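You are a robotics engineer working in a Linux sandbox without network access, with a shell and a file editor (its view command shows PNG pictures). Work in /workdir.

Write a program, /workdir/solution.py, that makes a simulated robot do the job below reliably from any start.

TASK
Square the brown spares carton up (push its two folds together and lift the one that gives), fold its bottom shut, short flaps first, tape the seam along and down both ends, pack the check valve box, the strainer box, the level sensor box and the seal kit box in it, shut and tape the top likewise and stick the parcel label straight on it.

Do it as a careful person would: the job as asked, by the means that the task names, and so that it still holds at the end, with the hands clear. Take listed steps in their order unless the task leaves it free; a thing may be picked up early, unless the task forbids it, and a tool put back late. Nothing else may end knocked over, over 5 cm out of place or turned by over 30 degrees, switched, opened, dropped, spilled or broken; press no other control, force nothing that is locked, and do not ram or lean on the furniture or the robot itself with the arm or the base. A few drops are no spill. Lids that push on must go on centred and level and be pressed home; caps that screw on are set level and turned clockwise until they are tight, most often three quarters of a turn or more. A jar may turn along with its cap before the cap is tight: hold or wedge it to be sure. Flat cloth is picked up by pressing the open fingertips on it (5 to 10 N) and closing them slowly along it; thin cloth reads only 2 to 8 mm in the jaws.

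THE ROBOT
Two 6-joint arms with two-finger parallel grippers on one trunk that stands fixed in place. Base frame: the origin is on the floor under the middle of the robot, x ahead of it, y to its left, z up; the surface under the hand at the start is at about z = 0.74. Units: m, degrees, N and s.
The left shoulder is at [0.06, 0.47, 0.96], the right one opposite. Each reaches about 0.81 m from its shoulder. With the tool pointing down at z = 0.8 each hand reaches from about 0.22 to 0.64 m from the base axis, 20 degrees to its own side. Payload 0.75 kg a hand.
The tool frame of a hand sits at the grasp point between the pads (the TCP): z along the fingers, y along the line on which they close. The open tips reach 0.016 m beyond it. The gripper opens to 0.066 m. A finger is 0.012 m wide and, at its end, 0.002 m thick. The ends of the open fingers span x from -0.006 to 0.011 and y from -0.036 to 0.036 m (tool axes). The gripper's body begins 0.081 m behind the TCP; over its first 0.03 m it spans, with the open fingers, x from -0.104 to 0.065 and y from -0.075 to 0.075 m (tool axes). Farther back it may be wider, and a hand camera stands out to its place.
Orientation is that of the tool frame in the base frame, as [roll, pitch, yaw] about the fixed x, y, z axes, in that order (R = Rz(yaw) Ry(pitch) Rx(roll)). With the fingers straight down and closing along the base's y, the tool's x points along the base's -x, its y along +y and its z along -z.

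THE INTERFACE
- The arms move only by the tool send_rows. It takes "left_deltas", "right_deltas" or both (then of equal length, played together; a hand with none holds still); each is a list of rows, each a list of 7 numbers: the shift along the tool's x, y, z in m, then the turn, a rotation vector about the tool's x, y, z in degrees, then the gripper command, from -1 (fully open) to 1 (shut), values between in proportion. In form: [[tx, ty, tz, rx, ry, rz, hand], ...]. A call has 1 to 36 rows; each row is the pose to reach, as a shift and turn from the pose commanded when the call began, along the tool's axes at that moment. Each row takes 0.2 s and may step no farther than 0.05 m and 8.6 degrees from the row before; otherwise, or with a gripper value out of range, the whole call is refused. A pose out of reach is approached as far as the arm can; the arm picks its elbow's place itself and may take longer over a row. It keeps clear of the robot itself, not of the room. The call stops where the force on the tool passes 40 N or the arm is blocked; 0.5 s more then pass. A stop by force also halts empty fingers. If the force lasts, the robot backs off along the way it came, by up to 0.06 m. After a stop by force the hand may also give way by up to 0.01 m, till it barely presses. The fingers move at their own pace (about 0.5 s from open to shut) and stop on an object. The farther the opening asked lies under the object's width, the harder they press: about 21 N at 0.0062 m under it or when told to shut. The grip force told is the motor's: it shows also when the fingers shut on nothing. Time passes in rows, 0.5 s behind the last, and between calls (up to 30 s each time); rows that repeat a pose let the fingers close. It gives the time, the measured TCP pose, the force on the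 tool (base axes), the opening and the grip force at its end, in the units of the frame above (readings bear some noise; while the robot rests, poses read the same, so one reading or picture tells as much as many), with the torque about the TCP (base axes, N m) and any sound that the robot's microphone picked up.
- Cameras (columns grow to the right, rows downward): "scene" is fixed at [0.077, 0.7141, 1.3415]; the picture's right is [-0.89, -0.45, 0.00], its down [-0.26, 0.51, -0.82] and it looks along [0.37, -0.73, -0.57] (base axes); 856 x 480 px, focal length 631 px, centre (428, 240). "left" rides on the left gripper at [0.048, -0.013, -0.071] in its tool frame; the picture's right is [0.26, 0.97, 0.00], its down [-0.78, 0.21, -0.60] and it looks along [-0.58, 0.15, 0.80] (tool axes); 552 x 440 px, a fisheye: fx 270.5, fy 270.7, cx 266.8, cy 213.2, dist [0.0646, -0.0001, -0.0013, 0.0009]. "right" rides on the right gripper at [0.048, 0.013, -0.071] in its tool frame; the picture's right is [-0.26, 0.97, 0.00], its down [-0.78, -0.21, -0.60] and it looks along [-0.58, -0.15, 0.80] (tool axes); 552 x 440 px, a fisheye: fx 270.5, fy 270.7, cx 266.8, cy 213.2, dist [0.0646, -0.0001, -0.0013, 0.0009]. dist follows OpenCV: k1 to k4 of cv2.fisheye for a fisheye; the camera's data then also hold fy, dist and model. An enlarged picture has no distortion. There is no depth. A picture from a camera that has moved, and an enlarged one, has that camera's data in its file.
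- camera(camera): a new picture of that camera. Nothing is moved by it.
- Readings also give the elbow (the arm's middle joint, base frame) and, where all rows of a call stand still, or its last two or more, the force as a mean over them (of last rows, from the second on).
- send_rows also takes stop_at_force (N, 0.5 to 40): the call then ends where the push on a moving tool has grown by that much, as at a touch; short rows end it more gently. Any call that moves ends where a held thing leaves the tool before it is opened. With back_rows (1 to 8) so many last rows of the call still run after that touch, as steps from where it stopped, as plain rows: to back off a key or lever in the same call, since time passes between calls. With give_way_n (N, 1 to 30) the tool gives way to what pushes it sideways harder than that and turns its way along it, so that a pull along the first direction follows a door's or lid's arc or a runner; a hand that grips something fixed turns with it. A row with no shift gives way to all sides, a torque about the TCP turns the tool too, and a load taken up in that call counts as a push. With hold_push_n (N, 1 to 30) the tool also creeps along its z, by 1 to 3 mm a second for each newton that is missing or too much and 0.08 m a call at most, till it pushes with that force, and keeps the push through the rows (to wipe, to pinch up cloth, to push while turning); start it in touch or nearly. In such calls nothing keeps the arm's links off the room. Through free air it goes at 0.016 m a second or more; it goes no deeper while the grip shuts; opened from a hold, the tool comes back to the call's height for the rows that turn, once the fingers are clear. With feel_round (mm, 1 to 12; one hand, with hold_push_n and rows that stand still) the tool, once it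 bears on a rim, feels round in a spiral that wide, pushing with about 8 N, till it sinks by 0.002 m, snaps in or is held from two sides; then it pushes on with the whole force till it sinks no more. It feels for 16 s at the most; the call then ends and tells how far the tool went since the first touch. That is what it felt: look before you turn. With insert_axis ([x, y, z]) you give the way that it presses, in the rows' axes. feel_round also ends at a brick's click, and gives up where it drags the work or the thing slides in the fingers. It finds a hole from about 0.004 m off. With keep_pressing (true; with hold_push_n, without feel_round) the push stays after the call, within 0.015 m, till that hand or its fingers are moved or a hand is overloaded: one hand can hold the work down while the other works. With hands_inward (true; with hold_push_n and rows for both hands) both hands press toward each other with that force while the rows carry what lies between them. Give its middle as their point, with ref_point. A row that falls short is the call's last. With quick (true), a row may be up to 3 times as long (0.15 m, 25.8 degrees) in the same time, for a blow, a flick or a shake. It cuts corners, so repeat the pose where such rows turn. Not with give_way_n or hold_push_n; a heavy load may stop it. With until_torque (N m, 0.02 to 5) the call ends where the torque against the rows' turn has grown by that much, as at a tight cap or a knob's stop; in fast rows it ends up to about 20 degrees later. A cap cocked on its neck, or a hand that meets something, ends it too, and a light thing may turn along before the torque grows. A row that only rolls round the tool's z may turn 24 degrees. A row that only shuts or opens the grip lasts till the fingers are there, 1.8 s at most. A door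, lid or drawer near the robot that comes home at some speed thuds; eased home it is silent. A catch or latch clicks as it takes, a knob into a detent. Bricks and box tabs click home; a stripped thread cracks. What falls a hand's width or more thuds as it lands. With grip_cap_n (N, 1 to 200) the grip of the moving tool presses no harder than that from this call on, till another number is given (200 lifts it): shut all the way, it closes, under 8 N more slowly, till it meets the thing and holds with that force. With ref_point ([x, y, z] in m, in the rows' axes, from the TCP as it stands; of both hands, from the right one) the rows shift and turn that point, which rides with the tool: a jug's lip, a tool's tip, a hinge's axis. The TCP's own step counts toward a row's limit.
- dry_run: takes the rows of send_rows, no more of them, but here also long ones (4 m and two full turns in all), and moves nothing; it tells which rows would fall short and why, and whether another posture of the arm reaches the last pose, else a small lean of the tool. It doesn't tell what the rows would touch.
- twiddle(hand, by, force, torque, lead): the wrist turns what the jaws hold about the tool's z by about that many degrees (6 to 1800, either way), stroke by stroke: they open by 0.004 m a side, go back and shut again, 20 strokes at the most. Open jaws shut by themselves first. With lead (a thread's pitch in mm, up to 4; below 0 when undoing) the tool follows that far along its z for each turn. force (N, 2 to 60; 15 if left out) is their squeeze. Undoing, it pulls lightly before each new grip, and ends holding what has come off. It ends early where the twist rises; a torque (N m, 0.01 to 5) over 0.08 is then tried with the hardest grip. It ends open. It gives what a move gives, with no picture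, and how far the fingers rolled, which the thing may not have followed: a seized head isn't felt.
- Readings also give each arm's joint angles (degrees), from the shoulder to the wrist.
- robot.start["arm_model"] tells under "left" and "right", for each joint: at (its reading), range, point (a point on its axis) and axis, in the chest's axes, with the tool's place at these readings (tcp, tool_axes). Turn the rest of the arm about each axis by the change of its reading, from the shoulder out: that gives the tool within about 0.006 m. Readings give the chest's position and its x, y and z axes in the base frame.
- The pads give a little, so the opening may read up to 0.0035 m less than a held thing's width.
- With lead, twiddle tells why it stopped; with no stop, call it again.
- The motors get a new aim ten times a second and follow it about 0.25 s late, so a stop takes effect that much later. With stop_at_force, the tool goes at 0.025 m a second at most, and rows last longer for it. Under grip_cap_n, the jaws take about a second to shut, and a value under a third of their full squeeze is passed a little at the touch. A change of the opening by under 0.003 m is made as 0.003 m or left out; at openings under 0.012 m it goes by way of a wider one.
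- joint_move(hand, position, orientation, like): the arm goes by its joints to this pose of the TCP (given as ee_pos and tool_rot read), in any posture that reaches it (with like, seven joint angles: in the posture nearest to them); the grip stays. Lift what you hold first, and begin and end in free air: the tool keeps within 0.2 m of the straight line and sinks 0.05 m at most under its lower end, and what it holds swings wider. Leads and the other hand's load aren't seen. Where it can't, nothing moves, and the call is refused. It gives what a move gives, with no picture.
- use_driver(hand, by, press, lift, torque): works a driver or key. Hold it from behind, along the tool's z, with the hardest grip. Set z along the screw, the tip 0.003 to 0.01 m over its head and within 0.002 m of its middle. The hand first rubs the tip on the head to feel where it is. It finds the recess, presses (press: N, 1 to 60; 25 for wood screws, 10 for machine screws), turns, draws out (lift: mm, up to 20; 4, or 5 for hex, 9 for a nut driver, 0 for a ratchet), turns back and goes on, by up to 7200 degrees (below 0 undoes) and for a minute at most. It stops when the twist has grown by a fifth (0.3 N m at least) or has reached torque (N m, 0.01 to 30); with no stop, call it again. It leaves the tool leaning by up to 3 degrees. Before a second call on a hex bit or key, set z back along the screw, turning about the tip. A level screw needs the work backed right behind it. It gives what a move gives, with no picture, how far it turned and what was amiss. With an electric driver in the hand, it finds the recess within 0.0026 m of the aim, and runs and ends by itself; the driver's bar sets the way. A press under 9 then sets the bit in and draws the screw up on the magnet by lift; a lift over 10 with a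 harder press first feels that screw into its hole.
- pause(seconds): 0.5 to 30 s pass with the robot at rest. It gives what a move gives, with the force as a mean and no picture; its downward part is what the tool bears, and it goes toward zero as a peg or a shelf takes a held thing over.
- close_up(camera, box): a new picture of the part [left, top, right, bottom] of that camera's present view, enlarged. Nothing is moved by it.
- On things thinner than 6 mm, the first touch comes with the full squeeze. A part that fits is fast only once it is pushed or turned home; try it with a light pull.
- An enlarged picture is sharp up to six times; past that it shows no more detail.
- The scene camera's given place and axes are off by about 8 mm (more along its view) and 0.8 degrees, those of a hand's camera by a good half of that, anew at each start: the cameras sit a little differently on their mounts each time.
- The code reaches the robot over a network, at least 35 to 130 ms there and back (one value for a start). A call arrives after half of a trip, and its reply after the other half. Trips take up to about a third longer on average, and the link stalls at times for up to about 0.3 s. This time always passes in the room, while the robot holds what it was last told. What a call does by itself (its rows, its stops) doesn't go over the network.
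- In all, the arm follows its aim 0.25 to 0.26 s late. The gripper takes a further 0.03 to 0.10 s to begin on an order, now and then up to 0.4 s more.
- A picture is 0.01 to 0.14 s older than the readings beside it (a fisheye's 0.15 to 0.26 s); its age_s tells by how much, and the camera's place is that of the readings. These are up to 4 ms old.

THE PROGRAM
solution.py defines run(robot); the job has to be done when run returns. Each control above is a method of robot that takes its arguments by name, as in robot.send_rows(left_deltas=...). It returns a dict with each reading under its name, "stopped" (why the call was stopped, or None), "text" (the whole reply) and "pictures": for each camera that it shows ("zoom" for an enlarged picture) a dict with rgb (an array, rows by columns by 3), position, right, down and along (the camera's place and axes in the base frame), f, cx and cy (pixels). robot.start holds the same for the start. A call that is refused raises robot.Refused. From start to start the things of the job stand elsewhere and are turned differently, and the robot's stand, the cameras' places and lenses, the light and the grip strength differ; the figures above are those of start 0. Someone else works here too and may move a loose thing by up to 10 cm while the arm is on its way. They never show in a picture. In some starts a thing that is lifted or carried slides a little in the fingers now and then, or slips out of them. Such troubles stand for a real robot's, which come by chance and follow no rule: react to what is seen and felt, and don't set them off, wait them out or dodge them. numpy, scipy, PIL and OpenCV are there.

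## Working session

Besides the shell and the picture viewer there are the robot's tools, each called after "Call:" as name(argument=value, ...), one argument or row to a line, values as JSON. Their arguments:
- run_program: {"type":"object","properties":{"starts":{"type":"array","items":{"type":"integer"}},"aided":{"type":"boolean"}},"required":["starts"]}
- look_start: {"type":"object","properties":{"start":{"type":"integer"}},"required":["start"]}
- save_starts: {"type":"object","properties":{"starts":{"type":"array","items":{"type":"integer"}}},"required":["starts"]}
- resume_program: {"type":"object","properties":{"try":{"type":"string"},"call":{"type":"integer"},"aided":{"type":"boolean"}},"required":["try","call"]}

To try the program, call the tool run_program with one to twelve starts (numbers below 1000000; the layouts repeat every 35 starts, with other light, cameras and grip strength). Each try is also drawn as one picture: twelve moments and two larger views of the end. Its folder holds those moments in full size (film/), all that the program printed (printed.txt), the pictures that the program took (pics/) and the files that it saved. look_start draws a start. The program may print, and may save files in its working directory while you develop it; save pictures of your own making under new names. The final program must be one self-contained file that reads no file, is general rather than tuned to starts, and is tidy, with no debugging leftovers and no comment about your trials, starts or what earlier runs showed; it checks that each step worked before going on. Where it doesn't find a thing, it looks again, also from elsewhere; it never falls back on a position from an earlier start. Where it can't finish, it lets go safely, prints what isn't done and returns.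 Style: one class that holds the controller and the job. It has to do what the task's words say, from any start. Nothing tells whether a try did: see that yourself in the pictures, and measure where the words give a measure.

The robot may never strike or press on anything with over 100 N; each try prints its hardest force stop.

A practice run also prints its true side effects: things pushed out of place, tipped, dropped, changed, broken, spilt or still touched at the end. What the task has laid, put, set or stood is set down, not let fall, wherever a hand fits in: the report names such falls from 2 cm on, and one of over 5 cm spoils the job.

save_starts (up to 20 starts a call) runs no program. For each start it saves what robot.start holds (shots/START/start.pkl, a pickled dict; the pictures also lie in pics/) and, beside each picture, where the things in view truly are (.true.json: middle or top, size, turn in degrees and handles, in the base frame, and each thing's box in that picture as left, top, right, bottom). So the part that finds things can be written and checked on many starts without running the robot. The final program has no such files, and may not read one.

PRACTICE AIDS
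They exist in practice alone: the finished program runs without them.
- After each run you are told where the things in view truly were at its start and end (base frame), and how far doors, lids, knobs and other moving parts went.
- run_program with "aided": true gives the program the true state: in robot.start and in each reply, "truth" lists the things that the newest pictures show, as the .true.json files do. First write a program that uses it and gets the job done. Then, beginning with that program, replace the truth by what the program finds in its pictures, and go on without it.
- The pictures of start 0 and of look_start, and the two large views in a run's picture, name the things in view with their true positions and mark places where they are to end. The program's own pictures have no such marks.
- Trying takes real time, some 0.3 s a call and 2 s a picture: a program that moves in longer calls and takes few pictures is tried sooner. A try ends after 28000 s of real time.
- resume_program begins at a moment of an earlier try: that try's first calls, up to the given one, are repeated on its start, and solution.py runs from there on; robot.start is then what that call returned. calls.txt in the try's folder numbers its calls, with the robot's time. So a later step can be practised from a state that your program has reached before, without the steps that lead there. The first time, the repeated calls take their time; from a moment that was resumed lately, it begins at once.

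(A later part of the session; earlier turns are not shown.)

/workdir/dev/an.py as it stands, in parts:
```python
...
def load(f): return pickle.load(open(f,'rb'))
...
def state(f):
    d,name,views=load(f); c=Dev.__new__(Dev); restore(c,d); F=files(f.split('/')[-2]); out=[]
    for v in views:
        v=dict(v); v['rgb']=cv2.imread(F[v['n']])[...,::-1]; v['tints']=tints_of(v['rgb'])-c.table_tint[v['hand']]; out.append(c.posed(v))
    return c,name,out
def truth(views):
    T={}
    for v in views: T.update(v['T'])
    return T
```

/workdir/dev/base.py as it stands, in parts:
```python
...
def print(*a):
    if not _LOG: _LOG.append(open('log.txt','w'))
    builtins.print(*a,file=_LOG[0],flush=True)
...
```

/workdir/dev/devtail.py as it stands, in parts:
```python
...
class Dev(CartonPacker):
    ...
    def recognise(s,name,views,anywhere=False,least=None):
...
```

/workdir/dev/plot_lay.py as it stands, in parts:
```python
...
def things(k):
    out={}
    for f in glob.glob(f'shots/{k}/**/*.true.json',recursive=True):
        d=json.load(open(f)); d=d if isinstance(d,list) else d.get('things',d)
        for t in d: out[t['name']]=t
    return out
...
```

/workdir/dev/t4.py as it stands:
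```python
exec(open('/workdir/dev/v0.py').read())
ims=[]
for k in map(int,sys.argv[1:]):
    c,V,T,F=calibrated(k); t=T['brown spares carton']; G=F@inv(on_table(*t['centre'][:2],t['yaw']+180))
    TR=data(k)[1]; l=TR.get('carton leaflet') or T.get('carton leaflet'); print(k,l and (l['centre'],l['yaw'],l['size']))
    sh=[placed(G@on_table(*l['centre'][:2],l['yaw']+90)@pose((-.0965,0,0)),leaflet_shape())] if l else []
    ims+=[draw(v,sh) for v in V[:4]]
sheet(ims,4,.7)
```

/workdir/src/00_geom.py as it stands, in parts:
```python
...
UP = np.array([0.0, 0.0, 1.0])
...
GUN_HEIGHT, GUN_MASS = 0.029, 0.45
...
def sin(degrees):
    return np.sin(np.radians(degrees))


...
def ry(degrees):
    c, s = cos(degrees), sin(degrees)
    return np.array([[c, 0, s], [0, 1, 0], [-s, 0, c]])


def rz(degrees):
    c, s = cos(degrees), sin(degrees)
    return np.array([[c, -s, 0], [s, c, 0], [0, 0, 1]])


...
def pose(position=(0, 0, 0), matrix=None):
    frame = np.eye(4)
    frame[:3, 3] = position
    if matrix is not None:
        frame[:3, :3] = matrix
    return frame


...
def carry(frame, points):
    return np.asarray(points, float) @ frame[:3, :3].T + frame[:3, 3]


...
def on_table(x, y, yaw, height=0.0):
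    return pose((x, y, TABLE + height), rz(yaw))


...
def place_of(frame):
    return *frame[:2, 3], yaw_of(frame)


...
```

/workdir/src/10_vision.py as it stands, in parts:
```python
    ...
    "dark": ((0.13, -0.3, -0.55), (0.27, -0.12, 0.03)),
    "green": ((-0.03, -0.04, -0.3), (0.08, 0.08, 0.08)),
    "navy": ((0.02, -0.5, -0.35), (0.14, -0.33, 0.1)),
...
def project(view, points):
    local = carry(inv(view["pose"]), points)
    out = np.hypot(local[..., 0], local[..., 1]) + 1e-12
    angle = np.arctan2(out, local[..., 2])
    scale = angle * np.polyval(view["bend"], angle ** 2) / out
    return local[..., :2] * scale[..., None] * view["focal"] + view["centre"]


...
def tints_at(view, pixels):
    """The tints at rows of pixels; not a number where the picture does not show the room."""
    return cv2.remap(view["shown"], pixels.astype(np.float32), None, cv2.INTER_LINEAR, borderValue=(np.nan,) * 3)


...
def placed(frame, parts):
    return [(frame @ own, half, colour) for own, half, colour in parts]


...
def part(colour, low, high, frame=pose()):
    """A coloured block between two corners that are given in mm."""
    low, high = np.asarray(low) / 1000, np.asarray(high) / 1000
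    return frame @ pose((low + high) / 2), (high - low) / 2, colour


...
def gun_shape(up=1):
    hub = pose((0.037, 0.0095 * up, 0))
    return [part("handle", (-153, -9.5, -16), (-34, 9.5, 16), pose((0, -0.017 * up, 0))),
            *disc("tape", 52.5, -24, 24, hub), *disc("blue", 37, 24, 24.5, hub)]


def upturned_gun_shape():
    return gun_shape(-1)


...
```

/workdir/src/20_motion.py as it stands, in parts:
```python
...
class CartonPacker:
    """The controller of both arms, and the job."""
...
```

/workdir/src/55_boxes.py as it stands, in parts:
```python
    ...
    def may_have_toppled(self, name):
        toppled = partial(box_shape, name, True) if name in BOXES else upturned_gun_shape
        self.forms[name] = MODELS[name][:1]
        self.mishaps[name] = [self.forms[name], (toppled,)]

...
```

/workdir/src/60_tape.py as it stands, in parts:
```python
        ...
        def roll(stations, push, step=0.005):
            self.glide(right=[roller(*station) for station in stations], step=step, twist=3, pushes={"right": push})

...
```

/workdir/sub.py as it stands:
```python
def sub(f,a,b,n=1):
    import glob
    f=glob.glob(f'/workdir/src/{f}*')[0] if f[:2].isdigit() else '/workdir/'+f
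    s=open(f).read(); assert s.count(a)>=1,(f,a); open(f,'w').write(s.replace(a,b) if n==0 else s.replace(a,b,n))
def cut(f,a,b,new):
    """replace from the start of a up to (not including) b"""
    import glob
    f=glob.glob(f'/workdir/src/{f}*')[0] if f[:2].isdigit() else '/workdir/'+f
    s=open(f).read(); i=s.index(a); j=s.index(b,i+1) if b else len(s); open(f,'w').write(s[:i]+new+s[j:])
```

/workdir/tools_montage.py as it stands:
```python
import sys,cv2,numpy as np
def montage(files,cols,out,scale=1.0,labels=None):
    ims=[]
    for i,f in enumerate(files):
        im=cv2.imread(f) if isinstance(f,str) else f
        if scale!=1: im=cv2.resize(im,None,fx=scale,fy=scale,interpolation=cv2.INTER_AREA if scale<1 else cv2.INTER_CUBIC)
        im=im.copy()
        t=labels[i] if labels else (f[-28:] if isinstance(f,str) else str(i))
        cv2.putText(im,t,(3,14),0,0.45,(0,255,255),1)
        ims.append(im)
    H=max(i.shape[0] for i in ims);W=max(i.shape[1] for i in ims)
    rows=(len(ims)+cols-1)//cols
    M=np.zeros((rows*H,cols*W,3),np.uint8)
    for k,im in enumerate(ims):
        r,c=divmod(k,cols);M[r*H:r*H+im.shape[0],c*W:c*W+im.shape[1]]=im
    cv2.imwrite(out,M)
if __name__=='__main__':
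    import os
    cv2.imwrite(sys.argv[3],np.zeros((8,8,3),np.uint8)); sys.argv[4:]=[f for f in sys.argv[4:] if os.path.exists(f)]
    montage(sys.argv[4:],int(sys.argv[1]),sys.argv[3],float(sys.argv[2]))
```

```bash
cd /workdir; cat src/30_look.py src/35_find.py; cat dev/an.py; cat tmp/t4.py
```

```text
    # ---- looking

    def look(self, hand):
        """A picture of a hand's camera, with what is needed to relate it to the room."""
        picture = self.call("camera", camera=hand)["pictures"][hand]
        tints, q = tints_of(picture["rgb"]), self.read_joints(hand)
        if hand not in self.table_tint:
            green = (tints[..., 0] < 0.05) & (tints[..., 1] - tints[..., 0] > 0.25)
            self.table_tint[hand] = np.median(tints[green], axis=0)
        return self.posed({
            "hand": hand, "q": q, "torques": weight_torques(hand, q, self.load[hand]), "opening": self.opening(hand),
            "other": self.body(OTHER[hand], self.joints(OTHER[hand]))[0], "tints": tints - self.table_tint[hand],
            "focal": vec(picture["f"], picture["fy"]), "centre": vec(picture["cx"], picture["cy"]),
            "bend": [*picture["dist"][::-1], 1]})

    def camera_at(self, view, errors):
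        """The camera's pose in the tool frame and in the room."""
        mount = self.mount[view["hand"]] @ nudge(errors[12:])
        return {**view, "mount": mount,
                "pose": forward(view["hand"], view["q"] + errors[:6] + errors[6:12] * view["torques"]) @ mount}

    def posed(self, view):
        """The view as the calibration now places it, with the robot's own fingers and other arm blanked out."""
        view = self.camera_at(view, self.errors[view["hand"]])
        own, hidden = {**view, "pose": view["mount"]}, np.zeros(view["tints"].shape[:2], np.uint8)
        base = hand_points(0).reshape(2, -1, 3)[1, 2:10] + (0, view["opening"] / 2, 0)
        ahead = carry(inv(view["pose"]), view["other"])[:, 2] > 0.02
        shapes = [project(view, view["other"][ahead])] if ahead.any() else []
        for side in (-1, 1):
            shapes += [project(own, np.vstack([finger_outline(view["opening"], side), base[4:] * (1, side, 1)])),
                       project(own, base * (1, side, 1))]
        for shape in shapes:
            cv2.fillConvexPoly(hidden, cv2.convexHull(shape.astype(np.int32)), 1)
        rows, columns = np.indices(hidden.shape)
        hidden = cv2.dilate(hidden, np.ones((7, 7))) | (np.hypot(columns - view["centre"][0], rows - view["centre"][1]) > 305)
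        view["shown"] = np.where(hidden[..., None], np.float32(np.nan), view["tints"])
        return view

    def calibrate(self, views, flat=None):
        """Finds the arms' errors from the fingers in the pictures, and from the flat carton (x, y, yaw) if given."""
        change = np.zeros(2 * len(ERRORS) + 3)
        change[:-3] = np.concatenate([(self.errors[hand] - ERRORS) / LEEWAY for hand in SIDE])

        def unpack(change):
            errors = dict(zip(SIDE, ERRORS + change[:-3].reshape(2, -1) * LEEWAY))
            return errors, flat and on_table(*flat + change[-3:] * (0.05, 0.05, 10))

        for reach in (40, 20, 10, 4, 3) if flat else (25, 10, 4):
            frame = unpack(change)[1]
            fingers = [match_fingers(view, min(reach, 4) if flat else reach) for view in views]
            matches = [flat and match_edges(placed(frame, flat_shape()), view, reach) for view in views]

            def misses(change):
                errors, frame = unpack(change)
                parts, found = flat and placed(frame, flat_shape()), []
                for view, (points, pixels, across), match in zip(views, fingers, matches):
                    view = self.camera_at(view, errors[view["hand"]])
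                    found.append(((project({**view, "pose": view["mount"]}, points) - pixels) * across).sum(1) / 2)
                    found += [edge_misses(parts, view, match)] if flat else []
                return np.concatenate(found)

            change = solve(misses, change, max(1, reach / 5))[0]
            self.errors, frame = unpack(change)
            views[:] = [self.posed(view) for view in views]
        return frame


    def sighting(self, hand, target, distance, axes):
        """The tool pose from which the hand's camera sees a point over the fingertips."""
        return tool_at(target, axes, self.mount[hand][:3, 3] + unit((-0.36, 0, 0.93)) * distance)

    def look_at(self, hand, target, distance, toward=None, tilts=(10, 25, 40)):
        toward = heading(SHOULDER[hand] - target) if toward is None else toward
        views = [(far, tilt, swing) for far in (1, 1.25) for tilt in tilts for swing in (0, -25, 25)]
        ways = [[self.sighting(hand, target, distance * far, leaning(tilt, toward + swing, "under"))]
                for far, tilt, swing in views]
        costs = [far + abs(tilt - tilts[0]) / 60 + abs(swing) / 80 for far, tilt, swing in views]
        self.approach(hand, *ways, gap=JAW, costs=costs, without=())
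        return self.look(hand)

    def overview(self, hands):
        """Pictures of the table from high up."""
        views = []
        for hand in hands:
            for x in (0.3, 0.49):
                self.approach(hand, [pose((x, 0.28 * SIDE[hand] - 0.08, 1.08), leaning(0, 180, "under"))], gap=JAW)
                views.append(self.look(hand))
        return views

    def varied_views(self, hand, target, count=6):
        """Pictures of a point from postures that differ as much as can be."""
        tools = [self.sighting(hand, target, distance, leaning(tilt, toward) @ rz(roll))
                 for tilt, distance in ((10, 0.36), (25, 0.25), (35, 0.45), (45, 0.33), (60, 0.27), (60, 0.45))
                 for toward in range(0, 360, 30) for roll in range(0, 360, 60)]
        options = np.array([q for tool in tools if tool[0, 3] > 0.22 for q, in postures(hand, [tool])
                            if abs(q[3]) < 110 and q[0] > -5 and q[2] < 135 and strain(q[None]) < 0.1
                            and self.room(hand, q).min() > 0.02])
        chosen, weights, views = [self.goal[hand]], vec(1, 2, 2, 0.5, 1, 0.4), []
        for _ in range(count):
            chosen.append(options[cdist(options * weights, chosen * weights).min(1).argmax()])
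        del chosen[0]
        while chosen:
            self.travel(hand, chosen.pop(np.abs(chosen - self.goal[hand]).max(1).argmin()))
            views.append(self.look(hand))
        return views

    # ---- finding things

    @property
    def carton(self):
        return self.things["carton"]

    def note(self, name, frame, form=None):
        """Notes where a thing is, and the room that it takes. A form is a shape followed by its values."""
        self.things[name], self.forms[name] = frame, form or self.forms[name]
        corners = np.vstack([carry(own, CORNERS * half) for own, half, _ in built(self.forms[name])])
        self.blocks[name] = [block(frame @ own, low, high)
                             for own, low, high in BULK.get(name, [(pose(), corners.min(0), corners.max(0))])]

    def expect_carton(self, frame, form, mishaps=()):
        """Notes how the carton should be after a step, and the other forms that it may have taken."""
        self.note("carton", frame, form)
        self.mishaps["carton"] = list(mishaps)

    def judge(self, name, guess, form, views):
        """Fits a thing to the pictures from a guess (x, y, yaw). Gives how well they agree, its frame and its form."""
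        (shape, *values), (_, height, step) = form, MODELS[name]

        def parts(x, y, yaw, rise, *values):
            return placed(on_table(x, y, yaw, height + rise), shape(*values))

        nearest = min(np.linalg.norm(view["pose"][:3, 3] - on_table(*guess, height)[:3, 3]) for view in views)
        reaches = [reach for reach in (24, 12, 6) if reach < 6 or reach * nearest < 400 * step] + [4, 3]
        values, met, _ = fit(parts, (*guess, 0, *values), (step, step, 8, 0.003, *FORM_LEEWAY.get(shape, ())), views, reaches)
        return (met * cover(skin(parts(*values), step / 2), pose(), views)[0],
                on_table(*values[:3], height + values[3]), (shape, *values[4:]))

    def recognise(self, name, views, anywhere=False, least=None):
        """Searches pictures for a thing, near its last place or anywhere. Notes it and tells if it was found."""
        (_, height, step), last = MODELS[name], self.things.get(name)
        area, yaws = grid((0.2, -0.85), (0.9, 0.65), step), np.arange(0, 360, 15.0)
        if last is not None and not anywhere:
            area = area[np.linalg.norm(area[:, :2] - last[:2, 3], axis=1) < 0.13]
        if name in ("carton", "leaflet"):
            yaws = np.arange(-45, 46, 7.5) + (90 * (name == "carton") if last is None else yaw_of(last))
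        others, level = self.obstacles((name, *BOXES, "gun", "table", "unknown")), area + UP * (TABLE + 0.005)
        area = area[(distances([self.tabletop], level)[0] < 0) & (distances(others, level).min(0) > 0.008)]
        best = (0, None, None)
        for searching in (True,) if last is None else (False, True):
            for form in dict.fromkeys([self.forms[name], *self.mishaps[name]]):
                if best[0] < 1.6 * LEAST_MATCH[name]:
                    guesses = search(built(form), height, views, area, yaws, step) if searching else [place_of(last)]
                    best = max([best, *(self.judge(name, guess, form, views) for guess in guesses)], key=lambda one: one[0])
        found = best[0] > (least or LEAST_MATCH[name])
        if found:
            self.note(name, *best[1:])
        return found

    def inspect(self, name, *hands):
        """Finds a thing from places that show it well. If it is gone, looks closely at what is most like it."""
        for distance, lost in ((1, name not in self.things), (1.4, False), (1, True)):
            if lost and not self.recognise(name, self.overview(hands), anywhere=True, least=0.06):
                break
            corners = np.vstack([carry(inv(frame), CORNERS * half) for frame, half in self.blocks[name]])
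            radius = np.linalg.norm(corners - corners.mean(0), axis=1).max()
            views = [self.look_at(hand, corners.mean(0), distance * (0.17 + radius)) for hand in hands]
            if self.recognise(name, views):
                return views
        raise Trouble(f"the {name} is nowhere to be seen")

    def confirm(self, name, hand):
        """A last look at a thing from close by."""
        expected, seen = self.things[name], self.recognise(name, [self.look(hand)])
        if apart(expected, self.things[name]) > 0.015 or not (seen or self.tries):
            raise Trouble(f"the {name} is no longer where it was")

    def close_in(self, name, hands, approach):
        """Approaches a thing and looks at it again, till it is found where it was expected."""
        for _ in range(4):
            expected, result = self.things[name], approach()
            seen = self.recognise(name, [self.look(hand) for hand in hands])
            if not seen:
                self.inspect(name, *hands)
            if apart(expected, self.things[name]) < 0.025:
                return result if seen else approach()
        raise Trouble(f"the {name} does not stay in its place")

    def outline_table(self, views):
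        cells = grid((0.1, -1), (1.1, 0.8), 0.008) + UP * TABLE
        green = np.array([likeness(tints_at(view, project(view, cells[None]))[0], 0) for view in views])
        cells = cells[np.nansum(green, 0) > 0.5 * np.isfinite(green).sum(0) + 0.3]
        middle, size, yaw = cv2.minAreaRect(np.float32(cells[:, :2]))
        self.tabletop = block(on_table(*middle, yaw), (*-vec(*size) / 2, -1), (*vec(*size) / 2, 1))

    def survey(self):
        """Calibrates both arms on the flat carton, and finds the table's outline and all that lies on it."""
        self.blocks["unknown"] = [block(pose(), (0, -1, 0), (1, 1, TABLE + 0.08)), block(pose(), (0.62, -1, 0), (1, 1, 1.05))]
        for _ in range(3):
            views = self.overview(SIDE)
            self.calibrate(views)
            self.outline_table(views)
            if not self.recognise("carton", views, anywhere=True, least=0.2):
                continue
            for hand in SIDE:
                self.park(OTHER[hand])
                views += self.varied_views(hand, carry(self.carton, (-0.075, 0, 0)))
            self.note("carton", self.calibrate(views, place_of(self.carton)))
            if self.judge("carton", place_of(self.carton), (flat_shape,), views)[0] > 0.65:
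                break
        else:
            raise Trouble("the flat carton is not seen well enough to calibrate the arms")
        self.park("right")
        self.outline_table(views)
        for name in list(MODELS)[1:]:
            if not (self.recognise(name, views[:4], True) or self.recognise(name, views, True)):
                self.inspect(name, "left" if name in (*BOXES, "label") else "right")
        del self.blocks["unknown"]
import sys,os,glob
sys.path.insert(0,'/workdir'); os.chdir('/workdir')
exec(''.join(open(f).read() for f in sorted(glob.glob('src/*.py')) if '99_' not in f)+open('dev/devtail.py').read()+open('dev/consts.py').read())
from tools_montage import montage
cv2.imwrite('tmp/m.png',np.zeros((8,8,3),np.uint8))
def load(f): return pickle.load(open(f,'rb'))
exec(open('pm').read().split("if __name__")[0].split('\n',2)[2])
def state(f):
    d,name,views=load(f); c=Dev.__new__(Dev); restore(c,d); F=files(f.split('/')[-2]); out=[]
    for v in views:
        v=dict(v); v['rgb']=cv2.imread(F[v['n']])[...,::-1]; v['tints']=tints_of(v['rgb'])-c.table_tint[v['hand']]; out.append(c.posed(v))
    return c,name,out
def truth(views):
    T={}
    for v in views: T.update(v['T'])
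    return T
exec(open('/workdir/dev/an.py').read())
fs=sorted(glob.glob('runs/056_start0/r*gun.pkl'))
ims=[]
for f in fs[:1]+fs[1:2]+fs[3:8]+sorted(glob.glob('runs/057_start8/r*gun.pkl'))[-2:]:
    c,name,views=state(f); t=truth(views).get('blue tape gun')
    if not t: print(f,'unseen'); continue
    c.may_have_toppled('gun'); c.things.pop('gun',None); out=[]
    for form in c.mishaps['gun']:
        c.forms['gun']=form; c.mishaps['gun'],m=[],c.mishaps['gun']; c.scores=[]; c.things.pop('gun',None)
        ok=CartonPacker.recognise(c,'gun',views[:4],True); c.mishaps['gun']=m
        out.append('/'.join(f'{100*r[0]:.0f}' for r in c.scores)+(f' {np.round(place_of(c.things["gun"]),3)}' if ok else ''))
    print(f[-22:],len(views),t['centre'],t['yaw'],t['tilt'],out)
    for v in views[:2]:
        u=project(v,np.array(t['centre'])); ims.append(cv2.getRectSubPix(np.ascontiguousarray(v['rgb']),(260,260),tuple(map(float,u))))
ims=ims[:10]
while len(ims)%5: ims.append(ims[0]*0)
cv2.imwrite('tmp/m.png',np.vstack([np.hstack(ims[i:i+5]) for i in range(0,len(ims),5)])[...,::-1])
```

```bash
cd /workdir; sed -n '/== upright/,$p' runs/058_start19/log.txt | cut -c1-230 | head -40; cat > tmp/t6.py <<'E'
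exec(open('/workdir/dev/an.py').read())
ims=[]
for run in('058_start19','058_start14'):
    fs=sorted(glob.glob(f'runs/{run}/r*gun.pkl')); n0=load(f'runs/{run}/state_spoiled.pkl')['n']
    fs=[f for f in fs if int(f.split('/r')[-1][:4])>n0]
    for f in fs[:3]:
        c,name,views=state(f); t=truth(views).get('blue tape gun'); print(f,t and (t['centre'],t['yaw'],t['tilt'],t.get('handles')))
        if not t: continue
        v=views[0]; u=project(v,np.array(t['centre'])); ims.append(cv2.resize(cv2.getRectSubPix(np.ascontiguousarray(v['rgb']),(280,280),tuple(map(float,u))),None,fx=1.7,fy=1.7))
while len(ims)%3: ims.append(ims[0]*0)
cv2.imwrite('tmp/m.png',np.vstack([np.hstack(ims[i:i+3]) for i in range(0,len(ims),3)])[...,::-1])
E
OMP_NUM_THREADS=1 timeout 200 python3 tmp/t6.py
```

```text
== upright tries 1 call 285 t 617 wall 731
 [288] gun ins 71 mv 0,0,-0 err -1,0,-0,-0
  <291> swivel_g30 le 1,1,-1 re -1,0,1 C 3,-78,51 y1 t90 w. B./././. T./././. GUN 530,-576,769 y11.0 t0 tcp 409,-618,818 o50 
  <293> swivel_g30 le 1,1,-2 re -2,0,1 C 3,-78,51 y1 t90 w. B./././. T./././. GUN 530,-576,769 y11.0 t0 tcp 409,-618,768 o50 
  <297> swivel_g36 le 1,2,-2 re 0,-1,-10 C 3,-78,51 y1 t90 w. B./././. T./././. GUN 569,-522,950 y10.0 t67 tcp 510,-551,1067 o22 
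  <300> swivel_g39 le 1,2,-1 re 1,-2,5 C 3,-78,51 y1 t90 w. B./././. T./././. GUN 619,-570,889 y12.0 t111 tcp 578,-560,1014 o22 
  <302> swivel_g41 le 1,3,-1 re -2,-7,13 C 3,-78,51 y1 t90 w. B./././. T./././. GUN 483,-598,767 y11.0 t176 tcp 356,-605,781 o22 
  <305> swivel_g46 le 1,3,-1 re -1,0,-3 C 3,-78,51 y1 t90 w. B./././. T./././. GUN 483,-597,767 y11.0 t176 tcp 349,-603,886 o50 
== spoiled tries 1 call 305 t 667 wall 782
 [307] gun ins 3/0/11/2/8/20/3/1 NO
 [309] gun ins 4/0/9/1/1/18/4/6 NO
 [313] gun ins 2/7/8/4/4/12/4/4 mv 9,-36,-2 err 1,-0,-1,-2
 [315] gun ins 20/6/20/10/5/11/12/1 NO
 TROUBLE 315 the gun is nowhere to be seen ['retrieve1767', 'gun_is_b1762', 'inspect1175']
 [319] gun ins 19/6/19/11/1/10/11/1 NO
 [321] gun ins 19/4/19/1/7/8/2/6 NO
 [325] gun ins 12/2/12/4/4/8/4/3 mv -0,-1,-0 err 1,-1,-0,-2
 [327] gun ins 19/5/18/10/1/10/12/10 NO
 TROUBLE 327 the gun is nowhere to be seen ['gun_is_b1762', 'inspect1175']
 [331] gun ins 19/5/19/11/1/10/14/1 NO
 [333] gun ins 17/4/17/7/1/9/3/2 NO
 [337] gun ins 12/3/12/4/4/8/4/5 mv -1,1,0 err 0,-0,-0,-2
 [339] gun ins 20/6/20/11/0/11/13/12 NO
 TROUBLE 339 the gun is nowhere to be seen ['retrieve1767', 'gun_is_b1762', 'inspect1175']
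 [342] gun ins 20/5/20/11/1/11/13/1 NO
 [344] gun ins 19/4/18/1/7/9/2/8 NO
 [348] gun ins 14/2/14/4/4/8/4/4 mv 1,-0,0 err 1,-0,-0,-2
 [350] gun ins 19/6/20/11/1/11/12/10 NO
 TROUBLE 350 the gun is nowhere to be seen ['gun_is_b1762', 'inspect1175']
 [353] gun ins 20/5/20/11/1/11/14/2 NO
 [355] gun ins 19/4/19/1/7/9/2/8 NO
 [359] gun ins 12/2/12/4/4/8/5/3 mv 0,0,-0 err 1,-0,-0,-2
 [361] gun ins 20/5/20/11/1/11/12/12 NO
 TROUBLE 361 the gun is nowhere to be seen ['retrieve1767', 'gun_is_b1762', 'inspect1175']
 [364] gun ins 20/6/20/11/1/12/11/12 NO
 [366] gun ins 19/4/19/1/7/9/1/5 NO
 [370] gun ins 13/2/13/4/4/8/5/4 mv -0,0,0 err 1,-0,-1,-2
 [372] gun ins 21/6/20/10/1/10/13/11 NO
 TROUBLE 372 the gun is nowhere to be seen ['gun_is_b1762', 'inspect1175']
== mended tries 3 call 373 t 773 wall 919
runs/058_start19/r0307gun.pkl ([0.483, -0.597, 0.767], 11.0, 176, [[0.388, -0.598, 0.761]])
runs/058_start19/r0309gun.pkl ([0.483, -0.597, 0.767], 11.0, 176, [[0.388, -0.598, 0.761]])
runs/058_start19/r0313gun.pkl ([0.483, -0.597, 0.767], 11.0, 176, [[0.388, -0.598, 0.761]])
runs/058_start14/r0338gun.pkl ([0.472, -0.618, 0.767], 12.0, 176, [[0.377, -0.621, 0.761]])
runs/058_start14/r0340gun.pkl ([0.472, -0.618, 0.767], 12.0, 176, [[0.377, -0.621, 0.761]])
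runs/058_start14/r0344gun.pkl ([0.472, -0.618, 0.767], 12.0, 176, [[0.377, -0.621, 0.761]])
```

View /workdir/tmp/m.png

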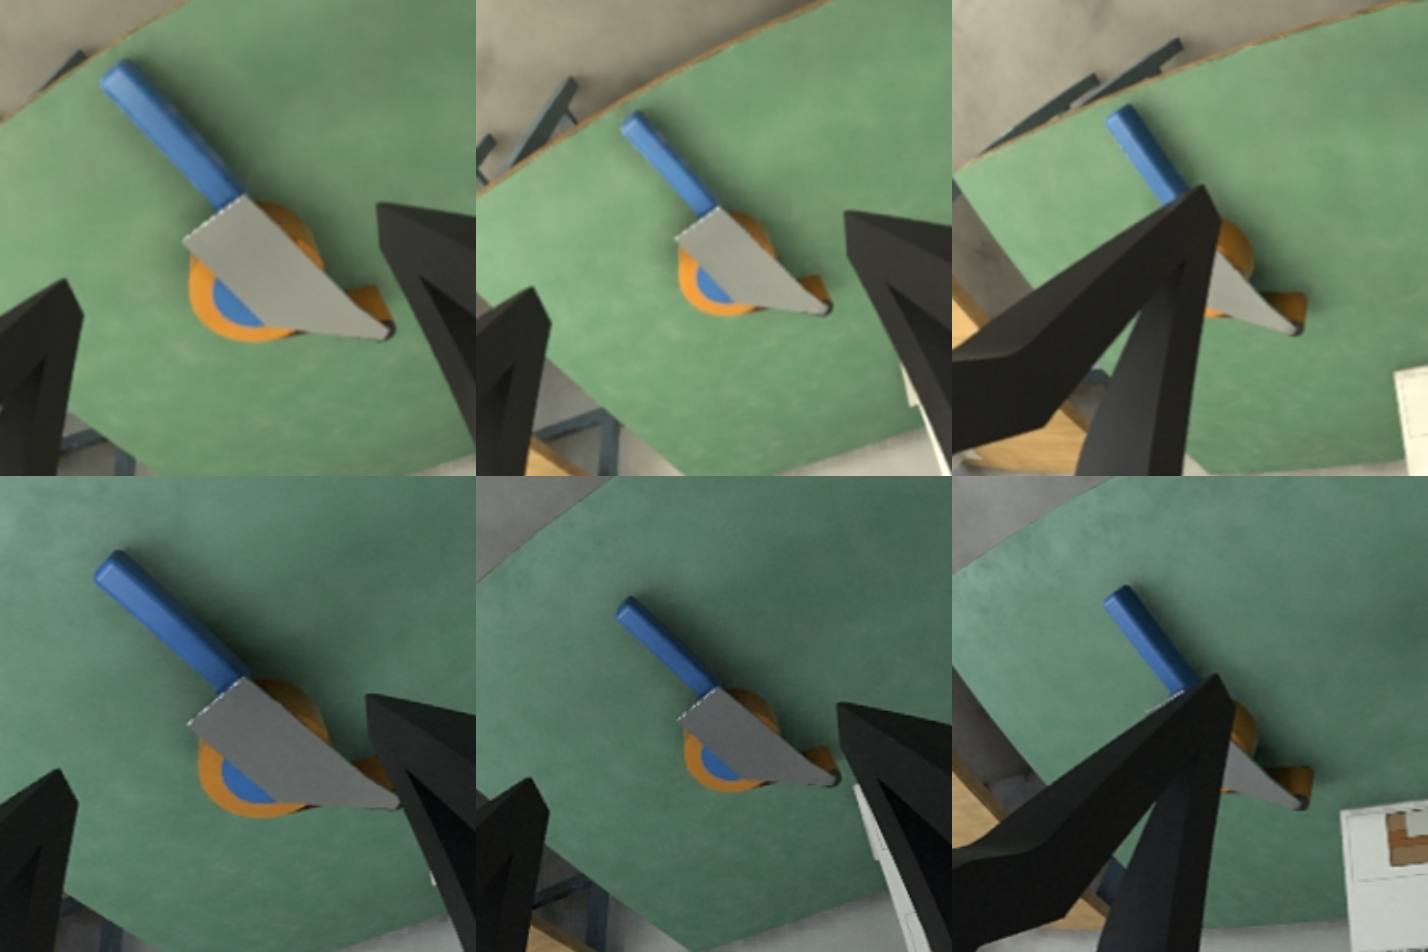

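```bash
cd /workdir; cat src/60_tape.py
```

```text
    # ---- taping

    def over_gun(self, frame, rises, **options):
        """Brings the right hand over the handle of a gun that lies at frame. Gives its pose there for any rise."""

        def grip(pitch, swing, rise):
            high = max(0, rise - 0.06)
            axes = rz(swing * (1 + high / 0.06)) @ aim(vec(cos(pitch), 0, -sin(pitch)), vec(1, 0, 0))
            return frame() @ pose((high / 3 - 0.045, -0.017, rise - 0.004), axes)

        styles = [(pitch, swing) for pitch in (48, 56, 64) for swing in (0, 6, -6, 12, -12)]
        ways = [[grip(*style, rise) for rise in rises] for style in styles]
        costs = [pitch / 8 + abs(swing) / 6 for pitch, swing in styles]
        return partial(grip, *styles[self.approach("right", *ways, costs=costs, without=("gun",), **options)])

    def shut_on_handle(self):
        self.jaws(right=0)
        if not 0.012 < self.opening("right") < 0.024:
            raise Trouble("the fingers missed the tape gun's handle")

    def take_gun(self):
        grip = self.close_in("gun", ["right"], lambda: self.over_gun(lambda: self.things["gun"], (0.14, 0.06, 0), gap=0.05))
        self.glide(right=grip(0.06))
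        self.settle("right")
        self.glide(right=grip(0), step=0.01)
        self.settle("right")
        self.shut_on_handle()
        if self.gun_home is None:
            self.gun_home = self.gun_spot = self.things["gun"]
        self.hold_gun(pose((-0.047, -0.012, -0.008), aim(vec(cos(36), 0, -sin(36)), vec(1, 0, 0))))
        self.glide(right=[grip(0.06), grip(0.14)], step=0.015, rest=2)

    def hold_gun(self, held):
        self.hold("right", "gun", held, GUN_OUTLINE)
        self.load["right"] = (GUN_MASS, carry(inv(held), (0.02, 0, 0)))
        self.tip["right"] = carry(inv(held), ROLLER)

    def check_held_gun(self):
        """Sees how the gun sits in the fingers."""
        view, tool = self.look("right"), self.where("right")

        def held(*change):
            return self.held["right"] @ nudge(change)

        change, met, _ = fit(lambda *change: placed(tool @ inv(held(*change)), gun_shape()), np.zeros(6),
                             (6, 1, 6, 2, 8, 3), [view], (30, 20, 10, 5, 3))
        if met < 0.25:
            raise Trouble("the tape gun does not sit right in the hand")
        self.hold_gun(held(*change))

    def put_gun(self):
        """Lays the gun back in its place, or a little aside while the carton has still to be turned over."""
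        self.gun_spot = spot = self.gun_home if self.side_up() == "top" else self.gun_rest()
        grip = self.over_gun(lambda: spot, (0.14, 0.06, 0))
        self.glide(right=grip(0.06))
        self.settle("right")
        self.glide(right=grip(0), step=0.005)
        self.unload("right")
        self.jaws(right=0.05)
        self.note("gun", spot)
        self.glide(right=[grip(0.06), grip(0.14)], step=0.012)

    def gun_is_back(self):
        self.inspect("gun", "right")
        return self.forms["gun"] == (gun_shape,) and apart(self.things["gun"], self.gun_spot) < 0.04

    def retrieve_gun(self):
        """Brings the gun back to its place if it has slipped from the fingers."""
        if self.gun_spot is None or self.gun_is_back():
            return
        astray = inv(self.gun_spot) @ self.things["gun"]
        if self.forms["gun"] != (gun_shape,) or abs(yaw_of(astray)) > 30 or np.linalg.norm(astray[:2, 3]) > 0.12:
            self.swivel_gun()
        self.take_gun()
        self.put_gun()

    def swivel_gun(self):
        """Lifts the gun by the end of its handle, so that it swivels and hangs, and lays it down the right way up."""
        out = (self.gun_spot[:3, 3] - SHOULDER["right"]) * (1, 1, 0)
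        spot = shifted(self.gun_spot, unit(out) * min(0, 0.42 - np.linalg.norm(out)))

        def handle(frame, angle, tilt, rise=0.0, up=1):
            """The grip on a gun that is raised about its head by an angle, drawn in to where the arm reaches."""
            place = (0.15 - 0.275 * cos(angle), -0.017 * up, 0.275 * sin(angle) + rise - 0.002 - angle / 4000)
            tool = frame @ tool_at(place, leaning(tilt, 180, "under")) @ ROLLS[up < 0]
            while angle and stretch("right", tool) > 0.56:
                tool = shifted(tool, unit((SHOULDER["right"] - tool[:3, 3]) * (1, 1, 0)) * 0.005)
            return tool

        def lifting(tilt, roll):
            up = 1 if self.forms["gun"] == (gun_shape,) else -1
            stations = [(0, 0.12), (0, 0.05), *((angle, 0) for angle in range(0, 80, 10)), (80, 0.06)]
            return [handle(self.things["gun"], angle, tilt * (1 - angle / 80), rise, up) @ roll for angle, rise in stations]

        def laying(roll):
            stations = [(80, 0, 0.06), (75, 45, 0.05), *((angle, 20 + angle / 3) for angle in range(70, -1, -10)), (0, 20, 0.12)]
            return [handle(spot @ pose((station[0] / 1400, 0, 0)), *station) @ roll for station in stations]

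        def approach():
            styles = [(tilt, roll) for tilt in (0, 20, -20, 40, -40) for roll in ROLLS]
            costs = [abs(tilt) / 40 + self.easiest("right", [laying(roll)])[0] for tilt, roll in styles]
            return styles[self.approach("right", *(lifting(*style) for style in styles), gap=0.05, costs=costs, without=("gun",))]

        tilt, roll = self.close_in("gun", ["right"], approach)
        up, down = lifting(tilt, roll), laying(roll)
        for tool in up[1:3]:
            self.glide(right=tool, step=0.01)
            self.settle("right")
        self.shut_on_handle()
        try:
            self.hold("right", "gun", pose(), CORNERS * (0.08, 0.07, 0.06) + (0, 0, 0.21))
            self.load["right"] = (GUN_MASS / 2, np.zeros(3))
            self.glide(right=up[3:], step=0.012)
            self.load["right"] = (GUN_MASS, vec(0, 0, 0.15))
            self.approach("right", down, without=("table",))
            self.glide(right=down[1:3], step=0.01)
            self.load["right"] = (GUN_MASS / 2, np.zeros(3))
            self.glide(right=down[3:-1], step=0.012)
        finally:
            self.unload("right")
            self.note("gun", spot, (gun_shape,))
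        self.jaws(right=0.05)
        self.glide(right=down[-1])

    def gun_rest(self):
        """A place for the gun, near its own, that leaves room for the hand that turns the carton over."""
        hand = carry(self.carton, sweep("right", [pose((0, *AXLE)) @ spindle("right", out) for out in (END, 0.16)]))
        hand = hand[hand[:, 2] < TABLE + 0.085, :2]

        def cost(far):
            points = carry(shifted(self.gun_home, (0, -far, 0)), GUN_OUTLINE)
            return far + 10 * max(0, 0.07 - cdist(points[:, :2], hand).min()) + 20 * max(0, 0.02 - self.inside(points))

        return shifted(self.gun_home, (0, -min(np.arange(0, 0.25, 0.02), key=cost), 0))

    def tape_seam(self, side):
        """Rolls one strip up the right end, along the seam and down the left end, and cuts it."""
        carton, level, r = self.carton, SHUT[side], ROLLER_RADIUS
        along = carton[:3, 0]

        def roller(x, z, lean):
            """The gun is slanted where the reach ends, and leans less where the hand would meet the robot's plate."""
            slant = 0
            for _ in range(40):
                axes = rz(slant) @ aim(vec(0, 1, 0), vec(-sin(lean), 0, -cos(lean)))
                tool = carton @ tool_at((x, 0, level + z), axes, ROLLER) @ self.held["right"]
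                q = inverse("right", tool, None, -360)
                if abs(slant) < 12 and (stretch("right", tool) > 0.58 or q[1] > 66):
                    slant += np.sign(lean)
                elif lean > 68 and q is not None and carry(
                        self.command_for("right", q, 0), hand_points())[:, 2].min() < PLATE + 0.008:
                    lean -= 1
                else:
                    break
            return tool

        def corner(z):
            return carton @ tool_at((0.06, -0.06, SHUT[side] + z), leaning(52, -38, "under"), (0.006, 0, TIP))

        def roll(stations, push, step=0.005):
            self.glide(right=[roller(*station) for station in stations], step=step, twist=3, pushes={"right": push})

        def bite(end, z, lean, push):
            """Presses the roller on an end wall till the tape is heard to run. Gives the roller's place."""
            for inward in (0.004, 0.008, 0.012, 0.017):
                roll([(end * (wall - inward), z, lean)], push, step=0.002)
                if "rip" in self.heard:
                    break
            return end * (wall - inward)

        wall, depth, first, last = END + r, 0.036, -55, 82
        course = [(-wall - 0.04, 0.06, -30), (-wall - 0.025, -depth, first), (-wall, 0.03, -30), (0, r, 0),
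                  (wall, r, 40), (wall, 0, last), (wall, -depth, last), (wall, -depth, 35)]
        self.approach("right", [roller(*station) for station in course])
        self.settle("right")
        self.check_held_gun()
        self.glide(right=roller(*course[1]), step=0.012)
        self.settle("right")
        roll([(-wall - 0.004, -depth, first)], along * 0, step=0.004)
        self.heard = []
        x = bite(-1, -depth, first, along * 3 + UP)
        roll([(x, -0.02, -58), (x, 0.003, first)], along * 3 + UP * 2, step=0.004)
        roll([(-wall, 0.02, -45), (-END - 0.005, 0.026, -22), (-END + 0.01, 0.024, 0)], along)
        roll([(-END + 0.016, r - 0.005, 2)], -UP * 6 + along)
        roll([(-0.02, r - 0.005, 2)], -UP * 6 + along * 2, step=0.006)
        touch = carry(inv(carton) @ self.where("right"), self.tip["right"])[2] - r
        level += np.clip(touch - level, -0.01, 0.01)
        self.back_off("left", UP * 0.02)
        self.glide(left=[corner(0.025), corner(0.005)], gaps={"left": 0})
        self.glide(left=corner(0), step=0.002, pushes={"left": -UP * 12})
        roll([(0.06, r - 0.004, 10), (END - 0.01, r, 32), (END + 0.006, r + 0.003, 38)], -UP * 6 + along * 2, step=0.006)
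        roll([(wall + 0.008, 0.004, 60), (wall + 0.012, -0.018, last)], -UP)
        self.heard = []
        roll([(wall, -0.022, last)], -along * 4 - UP, step=0.002)
        x = bite(1, -0.028, last, -along * 4 - UP)
        roll([(x - 0.003, z, last) for z in (-0.038, -0.048)], -along * 4 - UP, step=0.003)
        roll([(wall + 0.008, -0.046, last)], along * 0, step=0.004)
        roll([(wall + 0.04, -0.04, 25)], along * 0, step=0.008)
        roll([(wall + 0.04, 0.04, 15), (0.05, 0.09, 0), (-0.08, 0.1, -10)], along * 0, step=0.02)
        self.back_off("left", UP * 0.05)
        self.check_held_gun()

    def tape_seen(self, views, points):
        """The share of these points of the carton's middle plane that pictures show tape at, or right beside."""
        points = carry(self.carton, np.asarray(points)[:, None] + [(0, y, 0) for y in (-0.012, -0.006, 0.006, 0.012)])
        shown = np.any([likeness(tints_at(view, project(view, points)), COLOUR["tape"]) > 0.5 for view in views], 0)
        return shown.any(1).mean()

    def is_taped(self, side):
        """Whether the flaps are down, with tape along the seam and down both ends."""
        shut, views = SHUT[side], self.inspect("carton", *SIDE)
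        if min(self.flaps(side)[:2]) < 80:
            return False
        shares = [self.tape_seen(views, [(x, 0, shut) for x in np.linspace(-0.1, 0.1, 21)])]
        for hand, s in SIDE.items():
            view = self.look_at(hand, carry(self.carton, (s * END, 0, shut - 0.03)), 0.2,
                                yaw_of(self.carton) + OWN_END[hand] - 25 * (hand == "right"), (25, 10))
            shares.append(self.tape_seen([view], [(s * END, 0, shut - depth) for depth in np.linspace(0.01, 0.035, 11)]))
        return min(shares) > 0.9
```

```bash
cd /workdir; cat > tmp/t6.py <<'E'
exec(open('/workdir/dev/an.py').read())
ims=[]
for f in ('runs/058_start19/r0307gun.pkl','runs/058_start14/r0338gun.pkl'):
    c,name,views=state(f); t=truth(views).get('blue tape gun'); v=views[0]
    F=on_table(*t['centre'][:2],t['yaw'],GUN_HEIGHT)
    xs,ys=np.meshgrid(np.arange(-170,170,.4),np.arange(90,-90,-.4)); P=np.stack([xs,ys,xs*0+26],-1)/1000
    u=project(v,carry(F,P)).astype(np.float32); im=cv2.remap(np.ascontiguousarray(v['rgb']),u,None,cv2.INTER_CUBIC)
    for x in range(-160,170,20): cv2.line(im,(int((x+170)/.4),0),(int((x+170)/.4),450),(255,255,255) if x else (255,0,0),1); cv2.putText(im,str(x),(int((x+170)/.4)+2,12),0,.4,(255,255,0))
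    for y in range(-80,90,20): cv2.line(im,(0,int((90-y)/.4)),(850,int((90-y)/.4)),(255,255,255) if y else (255,0,0),1); cv2.putText(im,str(y),(2,int((90-y)/.4)-2),0,.4,(255,255,0))
    ims.append(im)
    print(tints_at(v,project(v,carry(F,[[(x/1000,.012,.026) for x in (-20,10,40,70)]]))).round(2))
cv2.imwrite('tmp/m.png',np.vstack(ims)[...,::-1])
E
OMP_NUM_THREADS=1 timeout 200 python3 tmp/t6.py; grep -n "may_have_toppled" -A12 src/55_boxes.py | head -30
```

```text
[[[ 0.23 -0.19  0.06]
  [ 0.23 -0.19  0.06]
  [ 0.24 -0.19  0.07]
  [ 0.24 -0.18  0.08]]]
[[[ 0.24 -0.16 -0.01]
  [ 0.25 -0.15 -0.  ]
  [ 0.23 -0.14 -0.  ]
  [ 0.24 -0.15  0.  ]]]
12:    def may_have_toppled(self, name):
13-        toppled = partial(box_shape, name, True) if name in BOXES else upturned_gun_shape
14-        self.forms[name] = MODELS[name][:1]
15-        self.mishaps[name] = [self.forms[name], (toppled,)]
16-
17-    def choose_grip(self, name, tilts, along=0.0, leans=(0,)):
18-        """The easiest grip across a box's width, as (cost, tool pose in the box's frame); the first tilt is best."""
19-        _, width, height = self.size(name)
20-        choices = [(roll, tilt, lean) for roll in ROLLS for tilt in tilts for lean in leans]
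21-        grips = [roll @ pose((along, 0, height - 0.005), rx(lean) @ leaning(tilt, 0, "under"))
22-                 for roll, tilt, lean in choices]
23-        ways = [descent(self.things[name] @ grip) for grip in grips]
24-        costs = [abs(tilt - tilts[0]) / 15 + abs(lean) / 6 for _, tilt, lean in choices]
--
48:            self.may_have_toppled(name)
49-            raise Trouble(f"the fingers missed the {name} box")
50-        self.hold("left", name, held, self.footprint(name))
51-        self.back_off("left", UP * 0.06)
52-
53-    def release_box(self, name, room):
54-        """Opens the jaws a little wider than the box, once it is felt to be still held and in its place."""
55-        width = self.size(name)[1]
56-        if self.opening("left") < width / 2 or self.lag("left") > 0.015:
57-            raise Trouble(f"the {name} box did not get to its place")
58-        self.jaws(left=width + room)
59-        self.unload("left")
60-
```

View /workdir/tmp/m.png

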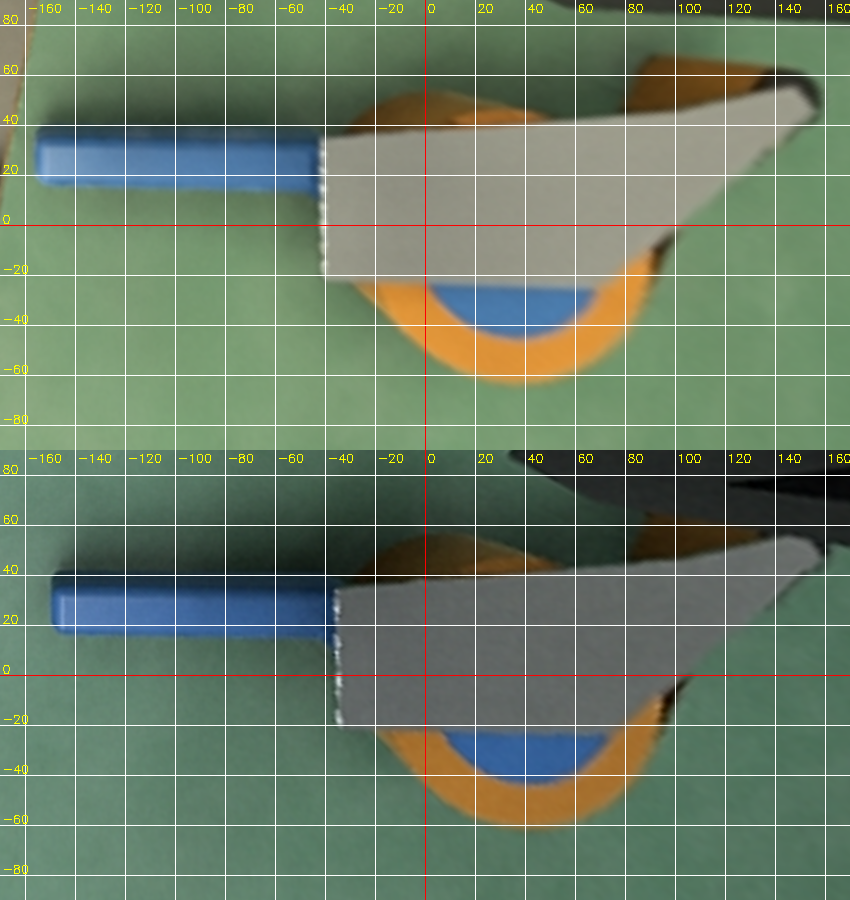

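```bash
cd /workdir; cat > tmp/e15.py <<'E'
from sub import *
sub('10','''    "green": (''','''    "steel": ((0.19, -0.24, -0.15), (0.28, -0.11, 0.25)),
    "green": (''')
sub('10','''    return gun_shape(-1)
''','''    """On this side a plate covers most of the roll."""
    nose = pose((0.072, -0.024, 0), rz(41))
    plate = [part("steel", (0, 0, 25), (length, width, 26), nose) for length, width in ((110, 10), (86, 23), (60, 40))]
    return placed(pose(UP * -0.002, ry(-4)), [*gun_shape(-1), part("steel", (-37, -23, 25), (72, 38, 26)), *plate])
''')
sub('60','0.275 * sin(angle) + rise - 0.002 - angle / 4000)','0.275 * sin(angle) + rise - 0.004 + 0.002 * up - angle / 4000)')
E
PYTHONPATH=. python3 tmp/e15.py; cat > tmp/t6.py <<'E'
exec(open('/workdir/dev/an.py').read())
for f in ['runs/058_start19/r0307gun.pkl','runs/058_start19/r0309gun.pkl','runs/058_start19/r0313gun.pkl','runs/058_start19/r0315gun.pkl','runs/058_start14/r0338gun.pkl','runs/058_start14/r0340gun.pkl','runs/058_start14/r0344gun.pkl','runs/058_start19/r0288gun.pkl']:
    c,name,views=state(f); t=truth(views).get('blue tape gun'); c.may_have_toppled('gun'); c.scores=[]; t0=time.time()
    ok=CartonPacker.recognise(c,'gun',views,len(views)>1)
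    print(f[-22:],t['centre'],t['yaw'],t['tilt'],'/'.join(f'{100*r[0]:.0f}' for r in c.scores),ok and (np.round(place_of(c.things["gun"]),3),c.forms['gun'][0].__name__),round(time.time()-t0))
E
OMP_NUM_THREADS=1 timeout 300 python3 tmp/t6.py
```

```text
8_start19/r0307gun.pkl [0.483, -0.597, 0.767] 11.0 176 3/39/11/2/8/37/38/1 (array([ 0.482, -0.597, 10.85 ]), 'upturned_gun_shape') 1
8_start19/r0309gun.pkl [0.483, -0.597, 0.767] 11.0 176 4/0/9/1/1/34/6/1 False 1
8_start19/r0313gun.pkl [0.483, -0.597, 0.767] 11.0 176 2/15/8/4/4/28/3/26 False 2
8_start19/r0315gun.pkl [0.483, -0.597, 0.767] 11.0 176 6/38/11/12/1/38/7/2 (array([ 0.482, -0.597, 11.428]), 'upturned_gun_shape') 1
8_start14/r0338gun.pkl [0.472, -0.618, 0.767] 12.0 176 3/40/9/9/1/40/7/1 (array([ 0.478, -0.617, 12.683]), 'upturned_gun_shape') 1
8_start14/r0340gun.pkl [0.472, -0.618, 0.767] 12.0 176 3/0/8/3/7/37/1/5 False 1
8_start14/r0344gun.pkl [0.472, -0.618, 0.767] 12.0 176 1/27/5/4/3/28/2/3 False 2
8_start19/r0288gun.pkl [0.53, -0.576, 0.769] 11.0 0 71 (array([ 0.529, -0.576, 10.756]), 'gun_shape') 0
```

```bash
cd /workdir; sed -i 's/part("steel", (0, 0, 25)/part("steel", (0, 0, 23)/; s/part("steel", (-37, -23, 25)/part("steel", (-37, -23, 23)/' src/10_vision.py; OMP_NUM_THREADS=1 timeout 300 python3 tmp/t6.py
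```

```text
8_start19/r0307gun.pkl [0.483, -0.597, 0.767] 11.0 176 3/56/11/2/8/56/4/6 (array([ 0.482, -0.598, 10.763]), 'upturned_gun_shape') 1
8_start19/r0309gun.pkl [0.483, -0.597, 0.767] 11.0 176 4/0/9/1/1/51/15/6 (array([ 0.483, -0.597, 11.3  ]), 'upturned_gun_shape') 1
8_start19/r0313gun.pkl [0.483, -0.597, 0.767] 11.0 176 2/19/8/4/4/40/35/2 (array([ 0.483, -0.598, 11.747]), 'upturned_gun_shape') 2
8_start19/r0315gun.pkl [0.483, -0.597, 0.767] 11.0 176 6/57/11/12/1/57/7/11 (array([ 0.482, -0.598, 11.465]), 'upturned_gun_shape') 1
8_start14/r0338gun.pkl [0.472, -0.618, 0.767] 12.0 176 3/56/9/9/1/56/53/55 (array([ 0.478, -0.617, 12.554]), 'upturned_gun_shape') 1
8_start14/r0340gun.pkl [0.472, -0.618, 0.767] 12.0 176 3/0/8/3/7/54/9/6 (array([ 0.476, -0.617, 12.685]), 'upturned_gun_shape') 1
8_start14/r0344gun.pkl [0.472, -0.618, 0.767] 12.0 176 1/39/5/4/3/39/10/2 (array([ 0.477, -0.618, 13.74 ]), 'upturned_gun_shape') 2
8_start19/r0288gun.pkl [0.53, -0.576, 0.769] 11.0 0 71 (array([ 0.529, -0.576, 10.756]), 'gun_shape') 0
```

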